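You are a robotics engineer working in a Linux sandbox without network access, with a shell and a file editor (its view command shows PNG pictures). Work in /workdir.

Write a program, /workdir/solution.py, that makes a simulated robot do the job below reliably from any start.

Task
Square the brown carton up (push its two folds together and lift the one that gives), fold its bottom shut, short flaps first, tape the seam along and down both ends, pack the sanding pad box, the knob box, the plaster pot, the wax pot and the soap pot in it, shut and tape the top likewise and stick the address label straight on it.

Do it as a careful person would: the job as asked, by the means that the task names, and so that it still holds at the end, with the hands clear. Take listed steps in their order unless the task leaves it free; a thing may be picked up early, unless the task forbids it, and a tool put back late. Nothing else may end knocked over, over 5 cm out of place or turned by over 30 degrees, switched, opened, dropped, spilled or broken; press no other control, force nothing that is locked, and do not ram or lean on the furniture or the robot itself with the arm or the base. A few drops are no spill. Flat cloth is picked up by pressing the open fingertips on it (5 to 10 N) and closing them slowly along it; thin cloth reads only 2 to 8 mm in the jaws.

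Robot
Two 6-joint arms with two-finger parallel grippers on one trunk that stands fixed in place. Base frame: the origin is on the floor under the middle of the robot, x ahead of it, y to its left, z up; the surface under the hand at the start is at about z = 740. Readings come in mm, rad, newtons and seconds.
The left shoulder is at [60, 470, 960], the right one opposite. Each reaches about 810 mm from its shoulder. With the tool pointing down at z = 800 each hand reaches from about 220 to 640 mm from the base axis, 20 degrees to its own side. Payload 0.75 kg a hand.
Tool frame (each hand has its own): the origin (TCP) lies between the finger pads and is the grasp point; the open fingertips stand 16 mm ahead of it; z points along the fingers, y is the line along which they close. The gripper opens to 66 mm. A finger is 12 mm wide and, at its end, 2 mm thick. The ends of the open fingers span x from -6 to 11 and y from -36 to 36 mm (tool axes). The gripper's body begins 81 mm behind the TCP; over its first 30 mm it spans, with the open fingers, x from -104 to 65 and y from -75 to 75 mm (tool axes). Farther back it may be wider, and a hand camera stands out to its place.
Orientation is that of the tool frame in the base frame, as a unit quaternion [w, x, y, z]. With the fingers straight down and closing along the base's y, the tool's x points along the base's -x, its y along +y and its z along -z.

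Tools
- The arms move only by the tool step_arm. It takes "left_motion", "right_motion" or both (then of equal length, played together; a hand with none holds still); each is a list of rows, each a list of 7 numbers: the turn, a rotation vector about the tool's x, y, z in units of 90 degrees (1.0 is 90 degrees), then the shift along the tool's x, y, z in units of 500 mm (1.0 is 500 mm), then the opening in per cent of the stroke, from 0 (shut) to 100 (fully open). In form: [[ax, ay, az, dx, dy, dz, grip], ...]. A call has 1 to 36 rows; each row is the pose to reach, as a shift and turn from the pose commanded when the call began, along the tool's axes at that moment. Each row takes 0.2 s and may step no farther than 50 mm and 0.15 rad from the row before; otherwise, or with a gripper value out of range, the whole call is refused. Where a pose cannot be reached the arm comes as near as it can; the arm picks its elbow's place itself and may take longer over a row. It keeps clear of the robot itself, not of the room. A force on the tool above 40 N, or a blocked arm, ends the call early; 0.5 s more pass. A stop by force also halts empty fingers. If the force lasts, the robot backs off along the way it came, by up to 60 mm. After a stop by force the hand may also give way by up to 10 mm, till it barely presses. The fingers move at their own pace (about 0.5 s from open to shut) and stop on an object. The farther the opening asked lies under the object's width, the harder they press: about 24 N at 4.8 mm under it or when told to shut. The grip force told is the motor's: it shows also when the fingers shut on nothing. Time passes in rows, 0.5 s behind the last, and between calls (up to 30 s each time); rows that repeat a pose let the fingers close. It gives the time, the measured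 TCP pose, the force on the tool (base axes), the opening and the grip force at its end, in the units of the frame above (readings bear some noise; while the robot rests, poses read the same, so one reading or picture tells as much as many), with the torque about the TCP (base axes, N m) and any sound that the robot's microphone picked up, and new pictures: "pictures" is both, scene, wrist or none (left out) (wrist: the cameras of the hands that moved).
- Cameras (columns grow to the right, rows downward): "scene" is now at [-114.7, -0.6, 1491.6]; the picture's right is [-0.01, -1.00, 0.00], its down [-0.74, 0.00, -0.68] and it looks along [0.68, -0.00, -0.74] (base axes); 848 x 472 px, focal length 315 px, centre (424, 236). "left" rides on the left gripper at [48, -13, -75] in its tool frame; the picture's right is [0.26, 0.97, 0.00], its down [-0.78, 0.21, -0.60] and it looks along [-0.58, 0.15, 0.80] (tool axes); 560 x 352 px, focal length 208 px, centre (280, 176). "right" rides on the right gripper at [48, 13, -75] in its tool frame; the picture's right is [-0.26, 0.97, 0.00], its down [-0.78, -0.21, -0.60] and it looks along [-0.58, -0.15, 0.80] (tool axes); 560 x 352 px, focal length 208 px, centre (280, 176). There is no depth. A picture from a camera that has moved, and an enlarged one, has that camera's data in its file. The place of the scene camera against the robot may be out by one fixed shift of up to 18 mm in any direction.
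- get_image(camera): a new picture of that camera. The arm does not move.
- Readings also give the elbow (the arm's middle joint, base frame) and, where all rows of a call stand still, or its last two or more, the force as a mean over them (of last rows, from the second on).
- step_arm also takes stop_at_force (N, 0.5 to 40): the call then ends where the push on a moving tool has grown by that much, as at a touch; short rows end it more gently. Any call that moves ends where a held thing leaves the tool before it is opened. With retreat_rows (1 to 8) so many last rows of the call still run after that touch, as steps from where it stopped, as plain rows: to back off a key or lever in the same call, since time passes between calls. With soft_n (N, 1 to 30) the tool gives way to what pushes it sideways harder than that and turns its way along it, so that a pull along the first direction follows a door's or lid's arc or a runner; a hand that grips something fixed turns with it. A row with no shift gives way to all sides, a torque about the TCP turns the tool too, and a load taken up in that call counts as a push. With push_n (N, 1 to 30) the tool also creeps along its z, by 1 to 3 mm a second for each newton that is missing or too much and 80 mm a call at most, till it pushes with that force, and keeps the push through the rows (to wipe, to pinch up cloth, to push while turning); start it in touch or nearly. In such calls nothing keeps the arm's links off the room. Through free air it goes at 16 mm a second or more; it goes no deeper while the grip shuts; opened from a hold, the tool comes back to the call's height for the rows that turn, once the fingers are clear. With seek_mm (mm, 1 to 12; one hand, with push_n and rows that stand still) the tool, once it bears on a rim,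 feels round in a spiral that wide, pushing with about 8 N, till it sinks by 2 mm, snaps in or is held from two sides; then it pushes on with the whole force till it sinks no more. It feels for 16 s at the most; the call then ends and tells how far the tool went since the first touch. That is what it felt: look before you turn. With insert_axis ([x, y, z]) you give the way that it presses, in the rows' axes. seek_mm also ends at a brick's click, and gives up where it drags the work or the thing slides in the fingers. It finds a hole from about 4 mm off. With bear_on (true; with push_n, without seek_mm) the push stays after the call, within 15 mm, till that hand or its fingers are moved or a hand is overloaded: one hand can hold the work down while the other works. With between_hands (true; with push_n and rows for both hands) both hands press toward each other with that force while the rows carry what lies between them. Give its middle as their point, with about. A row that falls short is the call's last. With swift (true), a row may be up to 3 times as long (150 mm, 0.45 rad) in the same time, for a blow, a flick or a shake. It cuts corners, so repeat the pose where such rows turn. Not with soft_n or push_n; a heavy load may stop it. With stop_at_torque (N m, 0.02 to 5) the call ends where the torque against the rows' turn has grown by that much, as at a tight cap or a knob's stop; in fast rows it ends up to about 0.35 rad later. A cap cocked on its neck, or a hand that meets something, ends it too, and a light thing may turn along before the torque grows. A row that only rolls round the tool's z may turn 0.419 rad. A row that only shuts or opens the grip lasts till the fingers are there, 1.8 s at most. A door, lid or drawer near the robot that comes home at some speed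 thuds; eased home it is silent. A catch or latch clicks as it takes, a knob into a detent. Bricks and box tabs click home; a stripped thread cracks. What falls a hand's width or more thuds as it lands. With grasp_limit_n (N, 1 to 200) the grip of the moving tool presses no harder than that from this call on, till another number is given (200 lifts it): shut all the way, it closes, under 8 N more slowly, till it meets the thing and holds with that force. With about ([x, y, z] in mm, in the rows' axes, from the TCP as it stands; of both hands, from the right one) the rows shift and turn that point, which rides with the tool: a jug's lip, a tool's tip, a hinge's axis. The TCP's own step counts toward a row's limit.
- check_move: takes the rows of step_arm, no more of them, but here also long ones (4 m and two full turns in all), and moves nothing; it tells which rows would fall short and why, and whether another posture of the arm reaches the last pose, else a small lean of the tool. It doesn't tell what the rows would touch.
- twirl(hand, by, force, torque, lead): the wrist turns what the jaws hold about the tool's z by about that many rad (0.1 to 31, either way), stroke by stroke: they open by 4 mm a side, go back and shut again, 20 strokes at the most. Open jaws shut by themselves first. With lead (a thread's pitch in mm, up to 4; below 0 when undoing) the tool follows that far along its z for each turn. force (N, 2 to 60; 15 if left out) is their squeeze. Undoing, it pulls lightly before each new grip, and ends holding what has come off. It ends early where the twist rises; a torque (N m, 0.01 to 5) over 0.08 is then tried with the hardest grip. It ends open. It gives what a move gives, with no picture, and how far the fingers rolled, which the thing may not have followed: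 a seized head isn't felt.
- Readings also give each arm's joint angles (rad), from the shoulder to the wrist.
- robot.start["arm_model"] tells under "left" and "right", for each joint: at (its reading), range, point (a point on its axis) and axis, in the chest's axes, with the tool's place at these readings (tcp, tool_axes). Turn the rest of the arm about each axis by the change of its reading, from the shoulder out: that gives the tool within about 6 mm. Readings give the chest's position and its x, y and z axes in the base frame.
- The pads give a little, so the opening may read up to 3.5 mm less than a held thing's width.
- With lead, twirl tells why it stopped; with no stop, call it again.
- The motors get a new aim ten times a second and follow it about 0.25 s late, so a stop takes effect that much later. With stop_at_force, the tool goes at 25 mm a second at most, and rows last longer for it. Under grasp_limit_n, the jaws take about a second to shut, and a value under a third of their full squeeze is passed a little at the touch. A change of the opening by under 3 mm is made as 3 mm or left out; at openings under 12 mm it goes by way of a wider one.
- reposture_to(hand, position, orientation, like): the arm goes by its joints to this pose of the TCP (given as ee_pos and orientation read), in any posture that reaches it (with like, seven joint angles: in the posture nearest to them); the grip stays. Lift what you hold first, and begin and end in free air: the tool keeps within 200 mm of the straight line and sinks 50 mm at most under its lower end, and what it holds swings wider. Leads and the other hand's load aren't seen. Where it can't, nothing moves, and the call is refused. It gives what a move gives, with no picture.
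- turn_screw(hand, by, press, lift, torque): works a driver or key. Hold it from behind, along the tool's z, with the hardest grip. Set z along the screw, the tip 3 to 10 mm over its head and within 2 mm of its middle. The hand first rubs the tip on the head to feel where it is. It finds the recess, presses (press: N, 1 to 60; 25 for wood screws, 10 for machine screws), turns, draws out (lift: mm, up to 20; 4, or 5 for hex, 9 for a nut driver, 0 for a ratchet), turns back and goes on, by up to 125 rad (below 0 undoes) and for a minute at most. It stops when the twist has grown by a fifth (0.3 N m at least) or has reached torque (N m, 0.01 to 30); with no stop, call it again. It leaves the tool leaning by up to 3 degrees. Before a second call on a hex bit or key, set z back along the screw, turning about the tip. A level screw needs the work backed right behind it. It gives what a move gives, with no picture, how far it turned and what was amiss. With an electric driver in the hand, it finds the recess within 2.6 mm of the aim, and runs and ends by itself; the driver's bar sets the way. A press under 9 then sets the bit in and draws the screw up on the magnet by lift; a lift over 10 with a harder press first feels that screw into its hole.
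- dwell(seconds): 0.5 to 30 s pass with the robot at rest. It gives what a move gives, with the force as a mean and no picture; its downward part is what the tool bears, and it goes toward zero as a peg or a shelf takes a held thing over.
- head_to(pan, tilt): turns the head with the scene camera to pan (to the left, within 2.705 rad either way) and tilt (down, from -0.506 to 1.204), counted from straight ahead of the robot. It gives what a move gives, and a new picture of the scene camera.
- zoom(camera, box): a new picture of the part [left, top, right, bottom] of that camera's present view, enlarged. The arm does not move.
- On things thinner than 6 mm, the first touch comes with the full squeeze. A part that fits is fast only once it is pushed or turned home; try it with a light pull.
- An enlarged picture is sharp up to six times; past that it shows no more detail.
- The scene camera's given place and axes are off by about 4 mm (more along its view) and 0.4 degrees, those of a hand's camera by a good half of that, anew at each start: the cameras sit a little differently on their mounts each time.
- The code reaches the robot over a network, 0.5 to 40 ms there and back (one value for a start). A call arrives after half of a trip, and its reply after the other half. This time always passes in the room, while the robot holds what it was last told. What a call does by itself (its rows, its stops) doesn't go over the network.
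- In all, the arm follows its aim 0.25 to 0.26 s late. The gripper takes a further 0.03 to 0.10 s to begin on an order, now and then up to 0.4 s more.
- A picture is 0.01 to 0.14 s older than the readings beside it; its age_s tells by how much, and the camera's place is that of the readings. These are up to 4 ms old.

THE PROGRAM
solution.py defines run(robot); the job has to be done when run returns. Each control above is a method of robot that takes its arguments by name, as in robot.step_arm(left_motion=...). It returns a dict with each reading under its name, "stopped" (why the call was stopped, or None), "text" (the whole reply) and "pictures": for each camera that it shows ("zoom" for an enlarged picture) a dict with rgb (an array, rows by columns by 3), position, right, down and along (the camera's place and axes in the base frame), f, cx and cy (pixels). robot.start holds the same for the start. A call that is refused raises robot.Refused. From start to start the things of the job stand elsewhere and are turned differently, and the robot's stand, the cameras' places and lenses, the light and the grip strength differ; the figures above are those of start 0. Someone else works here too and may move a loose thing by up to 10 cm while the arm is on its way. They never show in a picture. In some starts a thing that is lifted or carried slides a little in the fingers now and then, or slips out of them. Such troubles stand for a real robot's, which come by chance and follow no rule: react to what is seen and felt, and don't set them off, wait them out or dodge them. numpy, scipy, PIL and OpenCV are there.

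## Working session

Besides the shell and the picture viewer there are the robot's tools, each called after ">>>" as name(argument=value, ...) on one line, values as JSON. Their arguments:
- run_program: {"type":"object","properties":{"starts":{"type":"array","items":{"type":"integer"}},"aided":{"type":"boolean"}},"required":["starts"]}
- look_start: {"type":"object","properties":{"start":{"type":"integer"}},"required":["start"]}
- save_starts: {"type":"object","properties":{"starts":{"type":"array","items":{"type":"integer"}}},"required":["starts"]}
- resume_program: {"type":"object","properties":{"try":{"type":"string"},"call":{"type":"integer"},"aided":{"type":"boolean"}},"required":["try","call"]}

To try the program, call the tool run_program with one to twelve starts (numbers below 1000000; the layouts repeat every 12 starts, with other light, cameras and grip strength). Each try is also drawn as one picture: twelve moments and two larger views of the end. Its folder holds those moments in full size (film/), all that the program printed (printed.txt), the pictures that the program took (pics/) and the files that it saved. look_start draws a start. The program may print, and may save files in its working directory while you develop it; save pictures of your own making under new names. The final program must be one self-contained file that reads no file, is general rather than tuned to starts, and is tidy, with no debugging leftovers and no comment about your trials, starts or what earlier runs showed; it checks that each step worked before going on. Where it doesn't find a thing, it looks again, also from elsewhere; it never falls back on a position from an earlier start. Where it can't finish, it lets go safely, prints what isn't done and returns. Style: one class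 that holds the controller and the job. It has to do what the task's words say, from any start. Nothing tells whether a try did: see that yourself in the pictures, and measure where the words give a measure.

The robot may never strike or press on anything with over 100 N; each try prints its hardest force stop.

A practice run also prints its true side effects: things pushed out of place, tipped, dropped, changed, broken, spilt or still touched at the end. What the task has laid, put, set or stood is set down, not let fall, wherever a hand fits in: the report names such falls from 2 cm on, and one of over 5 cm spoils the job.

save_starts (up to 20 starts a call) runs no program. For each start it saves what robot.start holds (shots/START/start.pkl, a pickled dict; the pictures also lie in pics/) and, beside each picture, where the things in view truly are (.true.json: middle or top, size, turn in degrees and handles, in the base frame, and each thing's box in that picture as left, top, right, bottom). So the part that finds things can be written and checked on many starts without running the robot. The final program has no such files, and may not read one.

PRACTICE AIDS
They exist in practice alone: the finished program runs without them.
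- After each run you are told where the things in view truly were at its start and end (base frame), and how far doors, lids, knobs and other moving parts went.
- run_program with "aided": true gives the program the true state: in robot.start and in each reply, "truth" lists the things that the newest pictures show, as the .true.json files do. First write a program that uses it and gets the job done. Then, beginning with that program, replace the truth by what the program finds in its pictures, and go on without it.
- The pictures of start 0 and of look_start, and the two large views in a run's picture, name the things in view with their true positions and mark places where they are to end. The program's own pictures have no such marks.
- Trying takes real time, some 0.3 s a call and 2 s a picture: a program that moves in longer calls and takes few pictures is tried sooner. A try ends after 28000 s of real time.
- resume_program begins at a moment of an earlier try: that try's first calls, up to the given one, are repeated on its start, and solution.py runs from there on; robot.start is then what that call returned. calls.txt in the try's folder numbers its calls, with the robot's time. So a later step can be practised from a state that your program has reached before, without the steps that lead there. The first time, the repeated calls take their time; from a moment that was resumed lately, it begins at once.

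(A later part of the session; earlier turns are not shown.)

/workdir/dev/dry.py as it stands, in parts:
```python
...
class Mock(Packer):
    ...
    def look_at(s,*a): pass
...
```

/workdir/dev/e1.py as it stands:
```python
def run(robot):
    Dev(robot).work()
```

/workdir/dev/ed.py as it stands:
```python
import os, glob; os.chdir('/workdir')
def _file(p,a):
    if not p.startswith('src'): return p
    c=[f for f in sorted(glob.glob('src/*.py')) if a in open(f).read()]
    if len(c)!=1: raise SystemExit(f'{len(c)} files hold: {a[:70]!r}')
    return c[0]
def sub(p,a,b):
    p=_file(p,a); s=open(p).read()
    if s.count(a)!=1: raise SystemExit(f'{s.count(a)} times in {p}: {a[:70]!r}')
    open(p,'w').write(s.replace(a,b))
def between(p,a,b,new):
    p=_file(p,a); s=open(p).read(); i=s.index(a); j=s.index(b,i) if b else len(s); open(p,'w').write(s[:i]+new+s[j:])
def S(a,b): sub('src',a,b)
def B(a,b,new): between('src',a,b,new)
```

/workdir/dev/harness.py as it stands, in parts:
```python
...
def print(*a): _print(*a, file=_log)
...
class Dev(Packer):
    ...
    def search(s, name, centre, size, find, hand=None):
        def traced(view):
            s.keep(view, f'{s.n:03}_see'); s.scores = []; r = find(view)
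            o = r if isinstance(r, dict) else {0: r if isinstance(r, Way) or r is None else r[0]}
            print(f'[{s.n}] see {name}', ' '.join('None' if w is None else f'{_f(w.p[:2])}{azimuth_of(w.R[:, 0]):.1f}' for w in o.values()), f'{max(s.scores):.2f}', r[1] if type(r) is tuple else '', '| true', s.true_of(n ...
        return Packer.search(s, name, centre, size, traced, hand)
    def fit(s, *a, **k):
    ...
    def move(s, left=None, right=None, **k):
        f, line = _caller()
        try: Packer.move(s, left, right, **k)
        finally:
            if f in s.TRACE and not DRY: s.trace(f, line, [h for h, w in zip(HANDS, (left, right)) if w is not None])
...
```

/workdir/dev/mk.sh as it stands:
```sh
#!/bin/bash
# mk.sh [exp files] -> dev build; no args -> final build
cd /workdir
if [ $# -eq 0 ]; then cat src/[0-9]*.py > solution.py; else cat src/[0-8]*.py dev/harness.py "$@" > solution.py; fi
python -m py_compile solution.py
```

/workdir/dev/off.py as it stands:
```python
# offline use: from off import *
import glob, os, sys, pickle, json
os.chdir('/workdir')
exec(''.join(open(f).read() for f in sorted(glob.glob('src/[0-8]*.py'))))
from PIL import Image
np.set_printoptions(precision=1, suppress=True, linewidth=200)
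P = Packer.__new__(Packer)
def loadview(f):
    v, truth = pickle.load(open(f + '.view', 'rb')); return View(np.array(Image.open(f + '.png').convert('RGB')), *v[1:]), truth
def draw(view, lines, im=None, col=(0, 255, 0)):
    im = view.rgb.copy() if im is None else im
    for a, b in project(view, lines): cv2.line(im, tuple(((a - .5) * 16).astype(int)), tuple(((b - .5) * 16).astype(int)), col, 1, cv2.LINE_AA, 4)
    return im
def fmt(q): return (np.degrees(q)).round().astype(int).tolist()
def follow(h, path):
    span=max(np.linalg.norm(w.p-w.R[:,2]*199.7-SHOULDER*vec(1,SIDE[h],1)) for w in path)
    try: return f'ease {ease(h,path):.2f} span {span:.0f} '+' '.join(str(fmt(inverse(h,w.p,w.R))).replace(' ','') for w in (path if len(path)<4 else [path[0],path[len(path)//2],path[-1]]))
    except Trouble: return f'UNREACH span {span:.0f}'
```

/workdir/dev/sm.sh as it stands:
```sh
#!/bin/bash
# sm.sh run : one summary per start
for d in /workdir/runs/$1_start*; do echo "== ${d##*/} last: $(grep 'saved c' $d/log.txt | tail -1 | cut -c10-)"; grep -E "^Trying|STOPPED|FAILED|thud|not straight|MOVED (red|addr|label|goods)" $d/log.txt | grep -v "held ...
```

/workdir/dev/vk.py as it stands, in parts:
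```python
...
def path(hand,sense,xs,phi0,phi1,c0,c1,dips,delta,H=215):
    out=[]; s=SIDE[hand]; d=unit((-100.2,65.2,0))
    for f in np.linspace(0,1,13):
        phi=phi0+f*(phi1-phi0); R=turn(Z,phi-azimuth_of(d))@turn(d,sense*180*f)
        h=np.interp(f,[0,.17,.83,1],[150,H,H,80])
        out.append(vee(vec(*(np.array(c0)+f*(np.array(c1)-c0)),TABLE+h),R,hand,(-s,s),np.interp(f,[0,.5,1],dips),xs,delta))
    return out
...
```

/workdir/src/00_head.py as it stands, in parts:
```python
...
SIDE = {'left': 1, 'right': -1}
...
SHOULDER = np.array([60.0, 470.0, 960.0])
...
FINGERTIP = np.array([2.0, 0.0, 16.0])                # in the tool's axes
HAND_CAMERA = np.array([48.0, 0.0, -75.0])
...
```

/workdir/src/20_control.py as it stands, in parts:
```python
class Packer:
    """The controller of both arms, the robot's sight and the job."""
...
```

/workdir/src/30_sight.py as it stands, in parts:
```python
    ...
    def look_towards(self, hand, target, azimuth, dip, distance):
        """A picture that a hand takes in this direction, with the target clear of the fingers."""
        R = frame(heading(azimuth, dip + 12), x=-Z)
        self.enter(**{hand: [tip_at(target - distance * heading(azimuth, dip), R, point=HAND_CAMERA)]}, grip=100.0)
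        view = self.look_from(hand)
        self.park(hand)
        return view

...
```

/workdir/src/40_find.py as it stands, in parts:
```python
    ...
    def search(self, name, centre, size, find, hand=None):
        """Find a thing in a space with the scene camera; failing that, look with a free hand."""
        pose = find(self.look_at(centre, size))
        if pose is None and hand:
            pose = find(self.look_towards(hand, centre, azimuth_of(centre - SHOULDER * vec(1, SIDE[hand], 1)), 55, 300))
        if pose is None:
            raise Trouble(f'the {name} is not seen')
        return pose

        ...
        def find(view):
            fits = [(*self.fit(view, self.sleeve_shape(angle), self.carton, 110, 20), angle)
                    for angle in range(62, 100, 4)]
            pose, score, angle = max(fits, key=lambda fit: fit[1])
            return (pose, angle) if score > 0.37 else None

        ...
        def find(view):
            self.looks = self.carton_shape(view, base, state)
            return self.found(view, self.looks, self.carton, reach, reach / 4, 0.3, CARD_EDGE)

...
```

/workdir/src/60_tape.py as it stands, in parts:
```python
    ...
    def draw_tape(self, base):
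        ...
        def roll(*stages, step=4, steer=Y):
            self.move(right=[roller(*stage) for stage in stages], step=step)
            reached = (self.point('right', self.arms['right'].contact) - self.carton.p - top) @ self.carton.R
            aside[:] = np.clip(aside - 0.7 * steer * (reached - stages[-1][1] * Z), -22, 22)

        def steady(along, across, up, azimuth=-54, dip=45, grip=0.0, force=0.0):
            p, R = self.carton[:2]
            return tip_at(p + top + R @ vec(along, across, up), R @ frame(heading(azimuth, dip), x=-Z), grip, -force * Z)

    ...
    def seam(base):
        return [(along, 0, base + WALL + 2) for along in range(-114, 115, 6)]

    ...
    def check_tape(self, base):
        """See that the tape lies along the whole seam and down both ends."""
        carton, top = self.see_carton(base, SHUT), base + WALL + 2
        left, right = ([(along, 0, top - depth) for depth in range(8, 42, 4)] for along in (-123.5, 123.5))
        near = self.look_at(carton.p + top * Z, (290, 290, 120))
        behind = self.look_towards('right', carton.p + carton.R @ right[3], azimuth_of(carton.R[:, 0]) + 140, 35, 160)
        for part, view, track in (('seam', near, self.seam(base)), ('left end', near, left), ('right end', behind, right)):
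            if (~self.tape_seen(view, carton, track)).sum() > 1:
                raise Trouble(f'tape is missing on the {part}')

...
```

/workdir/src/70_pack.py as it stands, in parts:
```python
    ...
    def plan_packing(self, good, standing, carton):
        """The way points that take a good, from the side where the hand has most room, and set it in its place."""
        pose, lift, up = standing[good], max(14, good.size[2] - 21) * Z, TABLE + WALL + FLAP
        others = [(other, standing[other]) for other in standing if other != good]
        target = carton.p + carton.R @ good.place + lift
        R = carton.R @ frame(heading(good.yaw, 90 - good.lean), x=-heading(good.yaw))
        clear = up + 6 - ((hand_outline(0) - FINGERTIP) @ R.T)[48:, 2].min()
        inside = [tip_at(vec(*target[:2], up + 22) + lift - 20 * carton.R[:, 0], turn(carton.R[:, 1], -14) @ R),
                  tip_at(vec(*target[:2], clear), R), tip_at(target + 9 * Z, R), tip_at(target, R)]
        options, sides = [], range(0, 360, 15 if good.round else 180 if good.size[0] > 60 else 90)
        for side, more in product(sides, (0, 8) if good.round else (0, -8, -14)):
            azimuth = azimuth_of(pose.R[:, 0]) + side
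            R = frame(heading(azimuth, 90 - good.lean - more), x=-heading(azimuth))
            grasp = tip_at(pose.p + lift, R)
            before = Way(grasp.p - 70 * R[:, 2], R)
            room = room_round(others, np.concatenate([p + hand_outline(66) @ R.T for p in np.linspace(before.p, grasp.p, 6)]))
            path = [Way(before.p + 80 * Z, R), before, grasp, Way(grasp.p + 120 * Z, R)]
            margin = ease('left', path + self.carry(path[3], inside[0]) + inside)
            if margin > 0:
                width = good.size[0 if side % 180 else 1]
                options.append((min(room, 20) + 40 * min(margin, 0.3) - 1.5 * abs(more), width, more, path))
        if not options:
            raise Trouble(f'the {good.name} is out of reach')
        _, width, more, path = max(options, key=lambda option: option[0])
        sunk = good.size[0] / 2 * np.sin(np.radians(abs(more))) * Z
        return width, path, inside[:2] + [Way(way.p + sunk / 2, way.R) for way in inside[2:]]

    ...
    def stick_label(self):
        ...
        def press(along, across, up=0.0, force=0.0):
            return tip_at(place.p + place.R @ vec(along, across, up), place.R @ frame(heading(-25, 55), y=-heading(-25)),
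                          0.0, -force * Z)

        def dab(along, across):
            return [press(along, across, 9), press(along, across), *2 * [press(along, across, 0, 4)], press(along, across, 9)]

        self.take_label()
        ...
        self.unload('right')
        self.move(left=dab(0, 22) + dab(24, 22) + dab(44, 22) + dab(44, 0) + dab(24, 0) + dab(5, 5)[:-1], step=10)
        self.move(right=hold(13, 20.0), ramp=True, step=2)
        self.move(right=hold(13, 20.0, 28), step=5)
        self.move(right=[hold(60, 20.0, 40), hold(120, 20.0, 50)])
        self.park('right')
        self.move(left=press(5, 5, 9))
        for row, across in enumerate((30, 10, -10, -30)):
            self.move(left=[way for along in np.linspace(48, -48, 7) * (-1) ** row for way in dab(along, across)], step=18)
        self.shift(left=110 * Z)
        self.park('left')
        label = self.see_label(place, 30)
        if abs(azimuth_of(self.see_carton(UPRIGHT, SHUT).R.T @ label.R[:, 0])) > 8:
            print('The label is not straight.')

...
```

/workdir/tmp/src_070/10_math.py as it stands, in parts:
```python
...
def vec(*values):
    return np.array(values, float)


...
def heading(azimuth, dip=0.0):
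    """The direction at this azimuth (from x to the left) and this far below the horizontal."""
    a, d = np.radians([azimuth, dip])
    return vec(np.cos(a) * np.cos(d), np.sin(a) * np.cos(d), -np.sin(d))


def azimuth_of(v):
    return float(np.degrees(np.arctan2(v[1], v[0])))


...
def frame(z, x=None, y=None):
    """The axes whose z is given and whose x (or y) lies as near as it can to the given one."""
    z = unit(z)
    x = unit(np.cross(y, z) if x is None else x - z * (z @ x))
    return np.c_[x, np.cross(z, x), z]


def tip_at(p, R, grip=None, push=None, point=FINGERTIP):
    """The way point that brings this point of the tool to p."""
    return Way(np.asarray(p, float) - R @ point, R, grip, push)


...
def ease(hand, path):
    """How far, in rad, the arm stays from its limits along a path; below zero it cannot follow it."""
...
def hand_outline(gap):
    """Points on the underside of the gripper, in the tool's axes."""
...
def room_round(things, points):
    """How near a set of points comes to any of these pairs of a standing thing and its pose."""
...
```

```bash
cd /workdir; python dev/dry.py 0 2>&1 | grep -E "draw_tape|t [0-9]+ calls|Trying"; cat > tmp/e.py <<'E'
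import sys; sys.path.insert(0,'dev')
from ed import *
S("roll((-135.5, up, 40, 5), steer=Y + Z)","roll((-135.5, up, 34, 5), steer=Y + Z)")
S("(-162, -16, 40))","(-162, -16, 34))")
S("(-165, -51, 40))","(-162, -51, 34))")
E
python tmp/e.py; for p in 47.5 36 55; do echo PIV $p; PIV=$p python dev/dry.py 0 2>&1 | grep -E "draw_tape|t [0-9]+ calls|Trying"; done
```

```text
0    goal [420.  96.] -87 t 800 calls 278
he top draw_tape:1270 right leaflet swing 0:10
PIV 47.5
0    goal [420.  96.] -87 t 804 calls 278
he top draw_tape:1270 right leaflet swing 0:10
PIV 36
0    goal [420.  96.] -87 t 804 calls 278
he top draw_tape:1270 right leaflet swing 0:10
PIV 55
0    goal [420.  96.] -87 t 806 calls 278
bottom draw_tape:1292 HANDS 0:13
he top draw_tape:1270 right leaflet swing 0:10
he top draw_tape:1292 HANDS 0:13
```

```bash
cd /workdir; cat > tmp/t2.py <<'E'
import sys; sys.path.insert(0,'dev')
from off import *
for name,hand,c in (('flat','left',(450,0,740)),('sleeve','left',(425,-10,830)),('carton up','right',(398,-44,876)),('carton','right',(405,-34,835)),('goods','left',(500,390,779)),('gun','right',(440,-320,770)),('feeder','right',(420,-470,815)),('label','right',(378,-66,845))):
    c=vec(*c); az=azimuth_of(c-SHOULDER*vec(1,SIDE[hand],1)); o=''
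    for dip,dist in ((55,300),(60,320),(65,340)):
        R=frame(heading(az,dip+12),x=-Z); w=tip_at(c-dist*heading(az,dip),R,point=HAND_CAMERA); o+=f' | {ease(hand,[w]):.2f} tip {(w.p+R@FINGERTIP).round()}'
    print(name,o)
E
python tmp/t2.py; awk 'length>120{print FILENAME": "FNR": "length}' src/*.py
```

```text
flat  | 0.66 tip [390.  72. 920.] | 0.79 tip [394.  68. 945.] | 0.71 tip [400.  60. 970.]
sleeve  | 0.92 tip [ 368.   65. 1010.] | 0.85 tip [ 372.   60. 1035.] | 0.54 tip [ 378.   52. 1060.]
carton up  | 0.99 tip [ 339. -118. 1056.] | 0.78 tip [ 343. -113. 1081.] | 0.54 tip [ 349. -105. 1106.]
carton  | 0.88 tip [ 347. -108. 1015.] | 0.90 tip [ 350. -103. 1040.] | 0.67 tip [ 356.  -95. 1065.]
goods  | 0.65 tip [407. 407. 959.] | 0.85 tip [413. 406. 984.] | 0.96 tip [ 423.  404. 1009.]
gun  | 0.63 tip [ 352. -355.  950.] | 0.82 tip [ 358. -352.  975.] | 0.99 tip [ 367. -349. 1000.]
feeder  | 0.74 tip [ 326. -470.  995.] | 0.89 tip [ 332. -470. 1020.] | 0.82 tip [ 342. -470. 1045.]
label  | 0.89 tip [ 320. -140. 1025.] | 0.91 tip [ 323. -135. 1050.] | 0.69 tip [ 330. -128. 1075.]
src/60_tape.py: 79: 121
src/60_tape.py: 140: 123
src/70_pack.py: 25: 126
src/70_pack.py: 125: 121
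src/70_pack.py: 129: 126
src/70_pack.py: 156: 123
```

```bash
cd /workdir; cat > tmp/e.py <<'E'
import sys; sys.path.insert(0,'dev')
from ed import *
S("""            pose = find(self.look_towards(hand, centre, azimuth_of(centre - SHOULDER * vec(1, SIDE[hand], 1)), 55, 300))""",
"""            azimuth = azimuth_of(centre - SHOULDER * vec(1, SIDE[hand], 1))
            pose = find(self.look_towards(hand, centre, azimuth, 60, 320))""")
S("""            return tip_at(p + top + R @ vec(along, across, up), R @ frame(heading(azimuth, dip), x=-Z), grip, -force * Z)""",
"""            pointing = R @ frame(heading(azimuth, dip), x=-Z)
            return tip_at(p + top + R @ vec(along, across, up), pointing, grip, -force * Z)""")
S("""        near = self.look_at(carton.p + top * Z, (290, 290, 120))
""","""        near = self.look_at(carton.p + top * Z, (290, 290, 120))
""")
S("""        for part, view, track in (('seam', near, self.seam(base)), ('left end', near, left), ('right end', behind, right)):
""","""        parts = ('seam', near, self.seam(base)), ('left end', near, left), ('right end', behind, right)
        for part, view, track in parts:
""")
S("""            room = room_round(others, np.concatenate([p + hand_outline(66) @ R.T for p in np.linspace(before.p, grasp.p, 6)]))
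""","""            swept = np.concatenate([p + hand_outline(66) @ R.T for p in np.linspace(before.p, grasp.p, 6)])
""")
S("options.append((min(room, 20) + 40 * min(margin, 0.3) - 1.5 * abs(more), width, more, path))","""merit = min(room_round(others, swept), 20) + 40 * min(margin, 0.3) - 1.5 * abs(more)
                options.append((merit, width, more, path))""")
S("""            return tip_at(place.p + place.R @ vec(along, across, up), place.R @ frame(heading(-25, 55), y=-heading(-25)),
                          0.0, -force * Z)
""","""            R = place.R @ frame(heading(-25, 55), y=-heading(-25))
            return tip_at(place.p + place.R @ vec(along, across, up), R, 0.0, -force * Z)
""")
S("""            return [press(along, across, 9), press(along, across), *2 * [press(along, across, 0, 4)], press(along, across, 9)]
""","""            return [press(along, across, up, force) for up, force in ((9, 0), (0, 0), (0, 4), (0, 4), (9, 0))]
""")
S("""            self.move(left=[way for along in np.linspace(48, -48, 7) * (-1) ** row for way in dab(along, across)], step=18)
""","""            alongs = np.linspace(48, -48, 7) * (-1) ** row
            self.move(left=[way for along in alongs for way in dab(along, across)], step=18)
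""")
sub('dev/harness.py',"        return Packer.search(s, name, centre, size, traced, hand)","""        if hand and int(os.getcwd().split('start')[-1]) % 12 == 10 and (name, round(centre[2]), s.count > 6) not in s.__dict__.setdefault('tried', set()):
            s.tried.add((name, round(centre[2]), s.count > 6)); print('   WRIST', end=' ') if 0 else None
            v = s.look_towards(hand, centre, azimuth_of(centre - SHOULDER * vec(1, SIDE[hand], 1)), 60, 320); print('WRIST'); traced(v)
        return Packer.search(s, name, centre, size, traced, hand)""")
E
python tmp/e.py; awk 'length>120{print FILENAME": "FNR": "length}' src/*.py; python dev/dry.py 1 5 | tail -12; dev/mk.sh dev/e1.py
```

```text
bel on stick_label:1477 right deck 1:22 5:22
bel on stick_label:1481 right deck 1:11 5:11
bel on stick_label:1493 right deck 1:22 5:22
bel on stick_label:1494 right deck 1:11 5:11
bel on stick_label:1495 right deck 1:12 5:12
bel on stick_label:1495 HANDS 1:14 5:14
tom up roll_up:967 left deck 5:22
ad box pack:1401 left plaster pot 5:-2
he top draw_tape:1272 right leaflet swing 5:15
bel on take_label:1446 right deck 5:20
bel on take_label:1448 right deck 5:21
bel on take_label:1454 right deck 5:22
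```

>>> run_program(starts=[34,35,36,37,38,39,42,45], aided=true)

```text
start 34: the program ran to its end; ended at 1765 s after 1193 calls; force stops 0; side effects: none; picture: runs/072_start34/film.png
truly, at the start (base frame, mm): brown carton middle [435.0, 114.0, 742.0], turned -97.0 degrees; sanding pad box middle [390.0, 419.0, 766.0], turned -172.0 degrees; brown carton inside top [391.0, 120.0, 828.0], turned -97.0 degrees; knob box middle [422.0, 512.0, 769.0], turned -172.0 degrees; plaster pot middle [444.0, 335.0, 780.0], turned -172.0 degrees; wax pot middle [337.0, 500.0, 769.0], turned -172.0 degrees; soap pot middle [358.0, 323.0, 783.0], turned -172.0 degrees; address label middle [370.0, -449.0, 815.0], turned -99.0 degrees; brown carton back bottom flap middle [320.0, -42.0, 752.0], turned to 0.0 degrees (shut 90.0, open 0.0); brown carton back wall middle [413.0, -54.0, 752.0], turned to 178.0 degrees (shut 90.0, open 0.0); brown carton front bottom flap middle [342.0, 127.0, 742.0], turned to 0.0 degrees (shut 90.0, open 0.0); brown carton left bottom flap middle [350.0, 161.0, 749.0], turned to 0.0 degrees (shut 90.0, open 0.0); goods board middle [390.0, 419.0, 744.0], turned -172.0 degrees; brown carton left wall middle [440.0, 149.0, 749.0], turned to 2.0 degrees (shut 90.0, open 0.0); brown carton back top flap middle [506.0, -66.0, 752.0], turned to 0.0 degrees (shut 90.0, open 0.0); brown carton front top flap middle [528.0, 102.0, 742.0], turned to 0.0 degrees (shut 90.0, open 0.0)
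truly, at the end (base frame, mm): brown carton middle [474.0, 49.0, 792.0], turned -41.0 degrees; soap pot middle [390.0, -41.0, 777.0], turned 70.0 degrees; address label middle [370.0, -449.0, 815.0], turned -99.0 degrees; label feeder middle [395.0, -453.0, 777.0], turned -99.0 degrees; goods board middle [390.0, 419.0, 744.0], turned -172.0 degrees; red tape gun middle [410.0, -276.0, 769.0], turned -11.0 degrees
truly, parts that move: brown carton back bottom flap turns from 90 (shut) to 0 (open) degrees: 0 at the start, -7.1 to 90.3 on the way, 90 at the end; brown carton back wall turns from 90 (shut) to 0 (open) degrees: 178 at the start, 45 to 178 on the way, 89.5 at the end; brown carton front bottom flap turns from 90 (shut) to 0 (open) degrees: 0 at the start, -8.7 to 90.3 on the way, 90 at the end; brown carton left bottom flap turns from 90 (shut) to 0 (open) degrees: 0 at the start, -0.7 to 107.1 on the way, 89.7 at the end; brown carton left wall turns from 90 (shut) to 0 (open) degrees: 2 at the start, 2 to 135 on the way, 90.5 at the end; brown carton back top flap turns from 90 (shut) to 0 (open) degrees: 0 at the start, -10.5 to 90.3 on the way, 90.3 at the end; brown carton front top flap turns from 90 (shut) to 0 (open) degrees: 0 at the start, -7.2 to 90.3 on the way, 90.3 at the end; brown carton left top flap turns from 90 (shut) to 0 (open) degrees: 0 at the start, -0.9 to 106.8 on the way, 90 at the end

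start 35: the program ran to its end; ended at 1141 s after 810 calls; force stops 0; side effects: none; picture: runs/072_start35/film.png
truly, at the start (base frame, mm): brown carton middle [453.0, 77.0, 742.0], turned -96.0 degrees; sanding pad box middle [461.0, 391.0, 766.0], turned 32.0 degrees; brown carton inside top [409.0, 82.0, 828.0], turned -96.0 degrees; knob box middle [470.0, 293.0, 769.0], turned 32.0 degrees; plaster pot middle [378.0, 446.0, 780.0], turned 32.0 degrees; wax pot middle [543.0, 338.0, 769.0], turned 32.0 degrees; soap pot middle [452.0, 491.0, 783.0], turned 32.0 degrees; address label middle [414.0, -449.0, 815.0], turned -93.0 degrees; label feeder middle [440.0, -450.0, 777.0], turned -93.0 degrees; goods board middle [461.0, 391.0, 744.0], turned 32.0 degrees; red tape gun middle [417.0, -298.0, 769.0], turned 1.0 degrees; brown carton left bottom flap middle [368.0, 122.0, 749.0], turned to 0.0 degrees (shut 90.0, open 0.0); brown carton left wall middle [457.0, 112.0, 749.0], turned to 2.0 degrees (shut 90.0, open 0.0); blue work shorts middle [744.0, -477.0, 773.0], its own corners (two of the hem, then the upper outer ends) [[734.0, -522.0, 741.0], [863.0, -513.0, 741.0], [862.0, -409.0, 746.0], [714.0, -383.0, 742.0]], the middle of its top edge [820.0, -456.0, 741.0], 18% lying open; brown carton left top flap middle [546.0, 102.0, 749.0], turned to 0.0 degrees (shut 90.0, open 0.0); brown carton front bottom flap middle [360.0, 87.0, 742.0], turned to 0.0 degrees (shut 90.0, open 0.0)
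truly, at the end (base frame, mm): brown carton middle [464.0, 32.0, 792.0], turned -40.0 degrees; sanding pad box middle [456.0, -78.0, 764.0], turned 138.0 degrees; brown carton inside top [408.0, -34.0, 748.0], turned -40.0 degrees; knob box middle [453.0, -81.0, 801.0], turned -53.0 degrees; plaster pot middle [437.0, 9.0, 774.0], turned 20.0 degrees; wax pot middle [543.0, 338.0, 769.0], turned 32.0 degrees; soap pot middle [452.0, 491.0, 783.0], turned 32.0 degrees; address label middle [414.0, -449.0, 815.0], turned -93.0 degrees; label feeder middle [440.0, -450.0, 777.0], turned -93.0 degrees; goods board middle [461.0, 391.0, 744.0], turned 32.0 degrees; red tape gun middle [413.0, -298.0, 769.0], turned -2.0 degrees
truly, parts that move: brown carton left bottom flap turns from 90 (shut) to 0 (open) degrees: 0 at the start, -1 to 107.1 on the way, 89.7 at the end; brown carton left wall turns from 90 (shut) to 0 (open) degrees: 2 at the start, 2 to 135 on the way, 88.8 at the end; brown carton left top flap turns from 90 (shut) to 0 (open) degrees: 0 at the start, -0.7 to 0 on the way, -0.6 at the end; brown carton front bottom flap turns from 90 (shut) to 0 (open) degrees: 0 at the start, -7.3 to 90.3 on the way, 90 at the end; brown carton right top flap turns from 90 (shut) to 0 (open) degrees: -0 at the start, -0.6 to 0.4 on the way, -0.6 at the end; brown carton back top flap turns from 90 (shut) to 0 (open) degrees: 0 at the start, -2.5 to 2.3 on the way, -0.9 at the end; brown carton front top flap turns from 90 (shut) to 0 (open) degrees: 0 at the start, -5.1 to 3.3 on the way, 0.6 at the end; brown carton back wall turns from 90 (shut) to 0 (open) degrees: 178 at the start, 45 to 178 on the way, 91.2 at the end

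start 36: the program ran to its end; ended at 564 s after 329 calls; force stops 5, the hardest at 41 N; side effects: none; picture: runs/072_start36/film.png
truly, at the start (base frame, mm): brown carton middle [427.0, 73.0, 742.0], turned -74.0 degrees; sanding pad box middle [494.0, 369.0, 766.0], turned 124.0 degrees; brown carton inside top [384.0, 61.0, 828.0], turned -74.0 degrees; knob box middle [591.0, 381.0, 769.0], turned 124.0 degrees; plaster pot middle [442.0, 284.0, 780.0], turned 124.0 degrees; wax pot middle [543.0, 453.0, 769.0], turned 124.0 degrees; soap pot middle [394.0, 357.0, 783.0], turned 124.0 degrees; address label middle [449.0, -447.0, 815.0], turned -85.0 degrees; brown carton front bottom flap middle [337.0, 47.0, 742.0], turned to 0.0 degrees (shut 90.0, open 0.0); brown carton left bottom flap middle [331.0, 82.0, 749.0], turned to 0.0 degrees (shut 90.0, open 0.0); brown carton back bottom flap middle [383.0, -116.0, 752.0], turned to 0.0 degrees (shut 90.0, open 0.0); goods board middle [494.0, 369.0, 744.0], turned 124.0 degrees; brown carton left wall middle [418.0, 106.0, 749.0], turned to 2.0 degrees (shut 90.0, open 0.0); brown carton back wall middle [473.0, -91.0, 752.0], turned to 178.0 degrees (shut 90.0, open 0.0); brown carton front top flap middle [518.0, 98.0, 742.0], turned to 0.0 degrees (shut 90.0, open 0.0); brown carton left top flap middle [504.0, 131.0, 749.0], turned to 0.0 degrees (shut 90.0, open 0.0)
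truly, at the end (base frame, mm): brown carton middle [384.0, -87.0, 876.0], turned -28.0 degrees; sanding pad box middle [494.0, 369.0, 766.0], turned 124.0 degrees; brown carton inside top [425.0, -11.0, 921.0], turned -28.0 degrees; knob box middle [591.0, 381.0, 769.0], turned 124.0 degrees; plaster pot middle [442.0, 284.0, 780.0], turned 124.0 degrees; wax pot middle [543.0, 453.0, 769.0], turned 124.0 degrees; soap pot middle [394.0, 357.0, 783.0], turned 124.0 degrees; address label middle [449.0, -447.0, 815.0], turned -85.0 degrees; label feeder middle [475.0, -445.0, 777.0], turned -85.0 degrees; goods board middle [494.0, 369.0, 744.0], turned 124.0 degrees
truly, parts that move: brown carton front bottom flap turns from 90 (shut) to 0 (open) degrees: 0 at the start, -7.4 to 55.7 on the way, 29.6 at the end; brown carton left bottom flap turns from 90 (shut) to 0 (open) degrees: 0 at the start, -0.4 to 107.2 on the way, 88.2 at the end; brown carton back bottom flap turns from 90 (shut) to 0 (open) degrees: 0 at the start, -8.1 to 4.9 on the way, 1.4 at the end; brown carton left wall turns from 90 (shut) to 0 (open) degrees: 2 at the start, 2 to 135 on the way, 88 at the end; brown carton back wall turns from 90 (shut) to 0 (open) degrees: 178 at the start, 45 to 178 on the way, 92 at the end; brown carton front top flap turns from 90 (shut) to 0 (open) degrees: 0 at the start, -9.2 to 0.7 on the way, -7.8 at the end; brown carton left top flap turns from 90 (shut) to 0 (open) degrees: 0 at the start, -0.5 to 0 on the way, -0.5 at the end; brown carton back top flap turns from 90 (shut) to 0 (open) degrees: 0 at the start, 0 to 6.4 on the way, 3.9 at the end

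start 37: the program ran to its end; ended at 1139 s after 782 calls; force stops 0; side effects: none; picture: runs/072_start37/film.png
truly, at the start (base frame, mm): brown carton middle [484.0, 84.0, 742.0], turned -88.0 degrees; sanding pad box middle [564.0, 388.0, 766.0], turned 111.0 degrees; brown carton inside top [440.0, 82.0, 828.0], turned -88.0 degrees; knob box middle [662.0, 378.0, 769.0], turned 111.0 degrees; plaster pot middle [495.0, 316.0, 780.0], turned 111.0 degrees; wax pot middle [632.0, 458.0, 769.0], turned 111.0 degrees; soap pot middle [464.0, 398.0, 783.0], turned 111.0 degrees; address label middle [457.0, -440.0, 815.0], turned -95.0 degrees; brown carton back bottom flap middle [397.0, -89.0, 752.0], turned to 0.0 degrees (shut 90.0, open 0.0); brown carton front bottom flap middle [391.0, 80.0, 742.0], turned to 0.0 degrees (shut 90.0, open 0.0); brown carton back wall middle [491.0, -86.0, 752.0], turned to 178.0 degrees (shut 90.0, open 0.0); brown carton left bottom flap middle [393.0, 116.0, 749.0], turned to 0.0 degrees (shut 90.0, open 0.0); goods board middle [564.0, 388.0, 744.0], turned 111.0 degrees; brown carton left wall middle [483.0, 119.0, 749.0], turned to 2.0 degrees (shut 90.0, open 0.0); brown carton back top flap middle [585.0, -82.0, 752.0], turned to 0.0 degrees (shut 90.0, open 0.0); red tape gun middle [436.0, -273.0, 769.0], turned -5.0 degrees
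truly, at the end (base frame, mm): brown carton middle [462.0, 37.0, 792.0], turned -41.0 degrees; soap pot middle [380.0, -56.0, 777.0], turned -22.0 degrees; address label middle [381.0, -57.0, 845.0], turned -130.0 degrees; label feeder middle [483.0, -442.0, 777.0], turned -95.0 degrees; red tape gun middle [433.0, -276.0, 769.0], turned -8.0 degrees
truly, parts that move: brown carton back bottom flap turns from 90 (shut) to 0 (open) degrees: 0 at the start, -7.5 to 90.3 on the way, 90 at the end; brown carton front bottom flap turns from 90 (shut) to 0 (open) degrees: 0 at the start, -9.2 to 90.3 on the way, 90 at the end; brown carton back wall turns from 90 (shut) to 0 (open) degrees: 178 at the start, 45 to 178 on the way, 90.7 at the end; brown carton left bottom flap turns from 90 (shut) to 0 (open) degrees: 0 at the start, -1 to 107.4 on the way, 89.7 at the end; brown carton left wall turns from 90 (shut) to 0 (open) degrees: 2 at the start, 2 to 135 on the way, 89.3 at the end; brown carton back top flap turns from 90 (shut) to 0 (open) degrees: 0 at the start, -10.2 to 90.3 on the way, 90 at the end; brown carton left top flap turns from 90 (shut) to 0 (open) degrees: 0 at the start, -0.9 to 107.1 on the way, 89.7 at the end; brown carton front top flap turns from 90 (shut) to 0 (open) degrees: 0 at the start, -7.1 to 90.3 on the way, 90 at the end

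start 38: the program ran to its end; ended at 1113 s after 802 calls; force stops 0; side effects: none; picture: runs/072_start38/film.png
truly, at the start (base frame, mm): brown carton middle [419.0, 116.0, 742.0], turned -86.0 degrees; sanding pad box middle [608.0, 378.0, 766.0], turned 176.0 degrees; brown carton inside top [374.0, 112.0, 828.0], turned -86.0 degrees; knob box middle [659.0, 462.0, 769.0], turned 176.0 degrees; plaster pot middle [644.0, 285.0, 780.0], turned 176.0 degrees; wax pot middle [573.0, 468.0, 769.0], turned 176.0 degrees; soap pot middle [557.0, 291.0, 783.0], turned 176.0 degrees; address label middle [473.0, -455.0, 815.0], turned -82.0 degrees; brown carton back bottom flap middle [338.0, -61.0, 752.0], turned to 0.0 degrees (shut 90.0, open 0.0); brown carton back wall middle [431.0, -54.0, 752.0], turned to 178.0 degrees (shut 90.0, open 0.0); brown carton front bottom flap middle [325.0, 109.0, 742.0], turned to 0.0 degrees (shut 90.0, open 0.0); brown carton left bottom flap middle [326.0, 144.0, 749.0], turned to 0.0 degrees (shut 90.0, open 0.0); brown carton back top flap middle [525.0, -47.0, 752.0], turned to 0.0 degrees (shut 90.0, open 0.0); brown carton left wall middle [416.0, 151.0, 749.0], turned to 2.0 degrees (shut 90.0, open 0.0); brown carton front top flap middle [512.0, 123.0, 742.0], turned to 0.0 degrees (shut 90.0, open 0.0); brown carton left top flap middle [506.0, 157.0, 749.0], turned to 0.0 degrees (shut 90.0, open 0.0)
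truly, at the end (base frame, mm): brown carton middle [453.0, 32.0, 792.0], turned -41.0 degrees; soap pot middle [368.0, -64.0, 777.0], turned 74.0 degrees; address label middle [368.0, -67.0, 846.0], turned -130.0 degrees; label feeder middle [498.0, -452.0, 777.0], turned -82.0 degrees; red tape gun middle [411.0, -295.0, 769.0], turned 1.0 degrees
truly, parts that move: brown carton back bottom flap turns from 90 (shut) to 0 (open) degrees: 0 at the start, -8.7 to 90.3 on the way, 90 at the end; brown carton back wall turns from 90 (shut) to 0 (open) degrees: 178 at the start, 45 to 178 on the way, 91.8 at the end; brown carton front bottom flap turns from 90 (shut) to 0 (open) degrees: 0 at the start, -8.4 to 90.3 on the way, 90 at the end; brown carton left bottom flap turns from 90 (shut) to 0 (open) degrees: 0 at the start, -0.8 to 107 on the way, 89.7 at the end; brown carton back top flap turns from 90 (shut) to 0 (open) degrees: 0 at the start, -9.6 to 90.3 on the way, 90 at the end; brown carton left wall turns from 90 (shut) to 0 (open) degrees: 2 at the start, 2 to 135 on the way, 88.2 at the end; brown carton front top flap turns from 90 (shut) to 0 (open) degrees: 0 at the start, -6.4 to 90.3 on the way, 90.1 at the end; brown carton left top flap turns from 90 (shut) to 0 (open) degrees: 0 at the start, -0.5 to 106.9 on the way, 89.8 at the end

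start 39: the program ran to its end; ended at 1458 s after 1015 calls; force stops 0; side effects: none; picture: runs/072_start39/film.png
truly, at the start (base frame, mm): brown carton middle [434.0, 100.0, 742.0], turned -78.0 degrees; sanding pad box middle [501.0, 393.0, 766.0], turned -116.0 degrees; brown carton inside top [390.0, 91.0, 828.0], turned -78.0 degrees; knob box middle [441.0, 471.0, 769.0], turned -116.0 degrees; plaster pot middle [600.0, 391.0, 780.0], turned -116.0 degrees; wax pot middle [403.0, 393.0, 769.0], turned -116.0 degrees; soap pot middle [562.0, 313.0, 783.0], turned -116.0 degrees; address label middle [471.0, -442.0, 815.0], turned -92.0 degrees; brown carton front bottom flap middle [342.0, 80.0, 742.0], turned to 0.0 degrees (shut 90.0, open 0.0); brown carton left bottom flap middle [338.0, 115.0, 749.0], turned to 0.0 degrees (shut 90.0, open 0.0); brown carton back bottom flap middle [378.0, -86.0, 752.0], turned to 0.0 degrees (shut 90.0, open 0.0); goods board middle [501.0, 393.0, 744.0], turned -116.0 degrees; brown carton left wall middle [426.0, 134.0, 749.0], turned to 2.0 degrees (shut 90.0, open 0.0); brown carton back wall middle [470.0, -66.0, 752.0], turned to 178.0 degrees (shut 90.0, open 0.0); brown carton left top flap middle [514.0, 153.0, 749.0], turned to 0.0 degrees (shut 90.0, open 0.0); brown carton front top flap middle [525.0, 120.0, 742.0], turned to 0.0 degrees (shut 90.0, open 0.0)
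truly, at the end (base frame, mm): brown carton middle [444.0, 33.0, 792.0], turned -40.0 degrees; soap pot middle [361.0, -64.0, 777.0], turned 143.0 degrees; address label middle [360.0, -63.0, 846.0], turned -128.0 degrees; label feeder middle [497.0, -443.0, 777.0], turned -92.0 degrees; goods board middle [501.0, 393.0, 744.0], turned -116.0 degrees
truly, parts that move: brown carton front bottom flap turns from 90 (shut) to 0 (open) degrees: 0 at the start, -10 to 90.3 on the way, 90 at the end; brown carton left bottom flap turns from 90 (shut) to 0 (open) degrees: 0 at the start, -1.6 to 107 on the way, 89.7 at the end; brown carton back bottom flap turns from 90 (shut) to 0 (open) degrees: 0 at the start, -8.2 to 90.3 on the way, 90 at the end; brown carton left wall turns from 90 (shut) to 0 (open) degrees: 2 at the start, 2 to 135 on the way, 88.9 at the end; brown carton back wall turns from 90 (shut) to 0 (open) degrees: 178 at the start, 45 to 178 on the way, 91.1 at the end; brown carton left top flap turns from 90 (shut) to 0 (open) degrees: 0 at the start, -1.1 to 107.4 on the way, 89.9 at the end; brown carton front top flap turns from 90 (shut) to 0 (open) degrees: 0 at the start, -19 to 90.3 on the way, 90.1 at the end; brown carton back top flap turns from 90 (shut) to 0 (open) degrees: 0 at the start, -11.1 to 90.3 on the way, 90 at the end

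start 42: the program ran to its end; ended at 1384 s after 977 calls; force stops 0; side effects: none; picture: runs/072_start42/film.png
truly, at the start (base frame, mm): brown carton middle [435.0, 80.0, 742.0], turned -90.0 degrees; sanding pad box middle [567.0, 392.0, 766.0], turned 114.0 degrees; brown carton inside top [390.0, 80.0, 828.0], turned -90.0 degrees; knob box middle [665.0, 388.0, 769.0], turned 114.0 degrees; plaster pot middle [502.0, 317.0, 780.0], turned 114.0 degrees; wax pot middle [630.0, 466.0, 769.0], turned 114.0 degrees; soap pot middle [467.0, 396.0, 783.0], turned 114.0 degrees; address label middle [439.0, -445.0, 815.0], turned -90.0 degrees; brown carton back bottom flap middle [341.0, -90.0, 752.0], turned to 0.0 degrees (shut 90.0, open 0.0); brown carton back wall middle [435.0, -90.0, 752.0], turned to 178.0 degrees (shut 90.0, open 0.0); brown carton front bottom flap middle [341.0, 80.0, 742.0], turned to 0.0 degrees (shut 90.0, open 0.0); brown carton left bottom flap middle [345.0, 115.0, 749.0], turned to 0.0 degrees (shut 90.0, open 0.0); brown carton left wall middle [435.0, 115.0, 749.0], turned to 2.0 degrees (shut 90.0, open 0.0); brown carton back top flap middle [529.0, -90.0, 752.0], turned to 0.0 degrees (shut 90.0, open 0.0); brown carton front top flap middle [529.0, 80.0, 742.0], turned to 0.0 degrees (shut 90.0, open 0.0); brown carton left top flap middle [525.0, 115.0, 749.0], turned to 0.0 degrees (shut 90.0, open 0.0)
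truly, at the end (base frame, mm): brown carton middle [480.0, 48.0, 792.0], turned -48.0 degrees; plaster pot middle [446.0, 12.0, 774.0], turned 84.0 degrees; soap pot middle [388.0, -35.0, 777.0], turned 156.0 degrees; address label middle [439.0, -445.0, 815.0], turned -90.0 degrees; label feeder middle [465.0, -445.0, 777.0], turned -90.0 degrees; red tape gun middle [430.0, -300.0, 769.0], turned -7.0 degrees
truly, parts that move: brown carton back bottom flap turns from 90 (shut) to 0 (open) degrees: 0 at the start, -6.9 to 90.3 on the way, 90 at the end; brown carton back wall turns from 90 (shut) to 0 (open) degrees: 178 at the start, 45 to 178 on the way, 91.7 at the end; brown carton front bottom flap turns from 90 (shut) to 0 (open) degrees: 0 at the start, -8.5 to 90.3 on the way, 90 at the end; brown carton left bottom flap turns from 90 (shut) to 0 (open) degrees: 0 at the start, -1.6 to 107.2 on the way, 89.7 at the end; brown carton left wall turns from 90 (shut) to 0 (open) degrees: 2 at the start, 2 to 135 on the way, 88.3 at the end; brown carton back top flap turns from 90 (shut) to 0 (open) degrees: 0 at the start, -10.8 to 90.3 on the way, 52.9 at the end; brown carton front top flap turns from 90 (shut) to 0 (open) degrees: 0 at the start, -6.5 to 90.3 on the way, 53 at the end; brown carton left top flap turns from 90 (shut) to 0 (open) degrees: 0 at the start, -0.8 to 105.7 on the way, 88.7 at the end

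start 45: the program ran to its end; ended at 1079 s after 749 calls; force stops 0; side effects: none; picture: runs/072_start45/film.png
truly, at the start (base frame, mm): brown carton middle [398.0, 42.0, 742.0], turned -83.0 degrees; sanding pad box middle [431.0, 379.0, 766.0], turned -166.0 degrees; brown carton inside top [354.0, 37.0, 828.0], turned -83.0 degrees; knob box middle [453.0, 475.0, 769.0], turned -166.0 degrees; plaster pot middle [493.0, 301.0, 780.0], turned -166.0 degrees; wax pot middle [370.0, 454.0, 769.0], turned -166.0 degrees; soap pot middle [408.0, 281.0, 783.0], turned -166.0 degrees; address label middle [330.0, -505.0, 815.0], turned -90.0 degrees; brown carton back bottom flap middle [325.0, -137.0, 752.0], turned to 0.0 degrees (shut 90.0, open 0.0); brown carton back wall middle [418.0, -126.0, 752.0], turned to 178.0 degrees (shut 90.0, open 0.0); brown carton front bottom flap middle [305.0, 31.0, 742.0], turned to 0.0 degrees (shut 90.0, open 0.0); brown carton left bottom flap middle [305.0, 67.0, 749.0], turned to 0.0 degrees (shut 90.0, open 0.0); brown carton left wall middle [394.0, 77.0, 749.0], turned to 2.0 degrees (shut 90.0, open 0.0); brown carton back top flap middle [511.0, -115.0, 752.0], turned to 0.0 degrees (shut 90.0, open 0.0); brown carton front top flap middle [491.0, 53.0, 742.0], turned to 0.0 degrees (shut 90.0, open 0.0); brown carton left top flap middle [483.0, 88.0, 749.0], turned to 0.0 degrees (shut 90.0, open 0.0)
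truly, at the end (base frame, mm): brown carton middle [457.0, 25.0, 792.0], turned -40.0 degrees; soap pot middle [377.0, -69.0, 777.0], turned 78.0 degrees; address label middle [376.0, -67.0, 845.0], turned -128.0 degrees; label feeder middle [356.0, -505.0, 777.0], turned -90.0 degrees; goods board middle [431.0, 379.0, 744.0], turned -166.0 degrees; red tape gun middle [398.0, -334.0, 769.0], turned 6.0 degrees
truly, parts that move: brown carton back bottom flap turns from 90 (shut) to 0 (open) degrees: 0 at the start, -7.5 to 90.3 on the way, 90 at the end; brown carton back wall turns from 90 (shut) to 0 (open) degrees: 178 at the start, 45 to 178 on the way, 90.6 at the end; brown carton front bottom flap turns from 90 (shut) to 0 (open) degrees: 0 at the start, -9.5 to 90.3 on the way, 90 at the end; brown carton left bottom flap turns from 90 (shut) to 0 (open) degrees: 0 at the start, -2.6 to 107.1 on the way, 89.7 at the end; brown carton left wall turns from 90 (shut) to 0 (open) degrees: 2 at the start, 2 to 135 on the way, 89.4 at the end; brown carton back top flap turns from 90 (shut) to 0 (open) degrees: 0 at the start, -10.2 to 90.3 on the way, 90 at the end; brown carton front top flap turns from 90 (shut) to 0 (open) degrees: 0 at the start, -6 to 90.3 on the way, 90 at the end; brown carton left top flap turns from 90 (shut) to 0 (open) degrees: 0 at the start, -1.2 to 107.1 on the way, 89.7 at the end
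```

```bash
cd /workdir; dev/sm.sh 072 | cut -c1-170; grep -h -A1 WRIST runs/072_start34/log.txt | grep see; for f in runs/072_start*/log.txt; do echo ${f:9:7} $(grep "tape L" $f | awk '{print gsub(/#/,"#",$3)}'); done
```

```text
== 072_start34 last: c12 at call 595 t 876.7 wall 1848
Trying to shut and tape the top: tape is missing on the left end.
Trying to shut and tape the top: tape is missing on the left end.
Trying to shut and tape the top: tape is missing on the left end.
Trying to shut and tape the top: tape is missing on the left end.
Trying to shut and tape the top: the tape gun hangs askew.
== FAILED shut and tape the top
== 072_start35 last: c8 at call 715 t 1036.2 wall 2261
Trying to shut and tape the bottom: tape is missing on the left end.
Trying to shut and tape the bottom: tape is missing on the left end.
Trying to pack the plaster pot: row 1 steps farther than a row can; nothing moved.
Trying to pack the plaster pot: the plaster pot is not seen.
Trying to pack the plaster pot: the plaster pot is not seen.
Trying to pack the plaster pot: the plaster pot is not seen.
Trying to pack the plaster pot: the plaster pot is not seen.
== FAILED pack the plaster pot
== 072_start36 last: c4 at call 178 t 267.1 wall 555
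   [185] STOPPED stopped in row 19 (right hand): the force on the tool passed its limit at 41 N (the readings are from after the s
Trying to shut and tape the bottom: stopped in row 19 (right hand): the force on the tool passed its limit at 41 N (the readings a
   [218] STOPPED stopped in row 19 (right hand): the force on the tool passed its limit at 40 N (the readings are from after the s
Trying to shut and tape the bottom: stopped in row 19 (right hand): the force on the tool passed its limit at 40 N (the readings a
   [253] STOPPED stopped in row 19 (right hand): the force on the tool passed its limit at 40 N (the readings are from after the s
Trying to shut and tape the bottom: stopped in row 19 (right hand): the force on the tool passed its limit at 40 N (the readings a
   [287] STOPPED stopped in row 19 (right hand): the force on the tool passed its limit at 40 N (the readings are from after the s
Trying to shut and tape the bottom: stopped in row 19 (right hand): the force on the tool passed its limit at 40 N (the readings a
   [320] STOPPED stopped in row 19 (right hand): the force on the tool passed its limit at 40 N (the readings are from after the s
Trying to shut and tape the bottom: stopped in row 19 (right hand): the force on the tool passed its limit at 40 N (the readings a
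== FAILED shut and tape the bottom
== 072_start37 last: c14 at call 782 t 1138.5 wall 2476
== 072_start38 last: c13 at call 693 t 972.2 wall 2195
Trying to stick the label on: an arm fell short.
Trying to stick the label on: the label is not seen.
Trying to stick the label on: the label is not seen.
Trying to stick the label on: the label is not seen.
Trying to stick the label on: the label is not seen.
== FAILED stick the label on
== 072_start39 last: c13 at call 912 t 1323.0 wall 2984
Trying to shut and tape the bottom: tape is missing on the left end.
Trying to shut and tape the bottom: the carton is not seen.
Trying to shut and tape the bottom: the carton is not seen.
Trying to shut and tape the bottom: the carton is not seen.
Trying to stick the label on: an arm fell short.
Trying to stick the label on: the label is not seen.
Trying to stick the label on: the label is not seen.
Trying to stick the label on: the label is not seen.
Trying to stick the label on: the label is not seen.
== FAILED stick the label on
== 072_start42 last: c12 at call 591 t 803.6 wall 1675
Trying to shut and tape the top: the tape gun hangs askew.
Trying to shut and tape the top: the tape gun hangs askew.
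Trying to shut and tape the top: the tape gun hangs askew.
Trying to shut and tape the top: the tape gun hangs askew.
== FAILED shut and tape the top
== 072_start45 last: c14 at call 749 t 1079.2 wall 2384
[42] see sanding pad box None 0.44  | true (390,419)-172.0
[47] see tape gun (421,-279)-6.4 0.28  | true (423,-278)-2.0
[52] see flat carton None 0.35  | true (435,114)-97.0
[122] see opened carton None 0.35  | true (426,-20)-95.0
[164] see carton (507,66)-19.5 0.34  | true (396,-42)-40.0
[344] see carton (409,-14)-111.4 0.38  | true (409,-10)-111.0
[365] see sanding pad box None 0.69  | true (390,419)-172.0
[409] see knob box (427,509)8.5 (446,331)0.0 0.60  | true (422,512)-172.0
[449] see plaster pot (446,331)0.0 0.74  | true (444,335)-172.0
[491] see wax pot None 0.02  | true (337,500)-172.0
[532] see soap pot None 0.02  | true (358,323)-172.0
[626] see tape gun (420,-280)-6.9 0.27  | true (422,-279)-3.0
start34 13 10 11 10 10
start35 0 0 14
start36
start37 13 17
start38 13 17
start39 8 10 17
start42 16
start45 13 17
```

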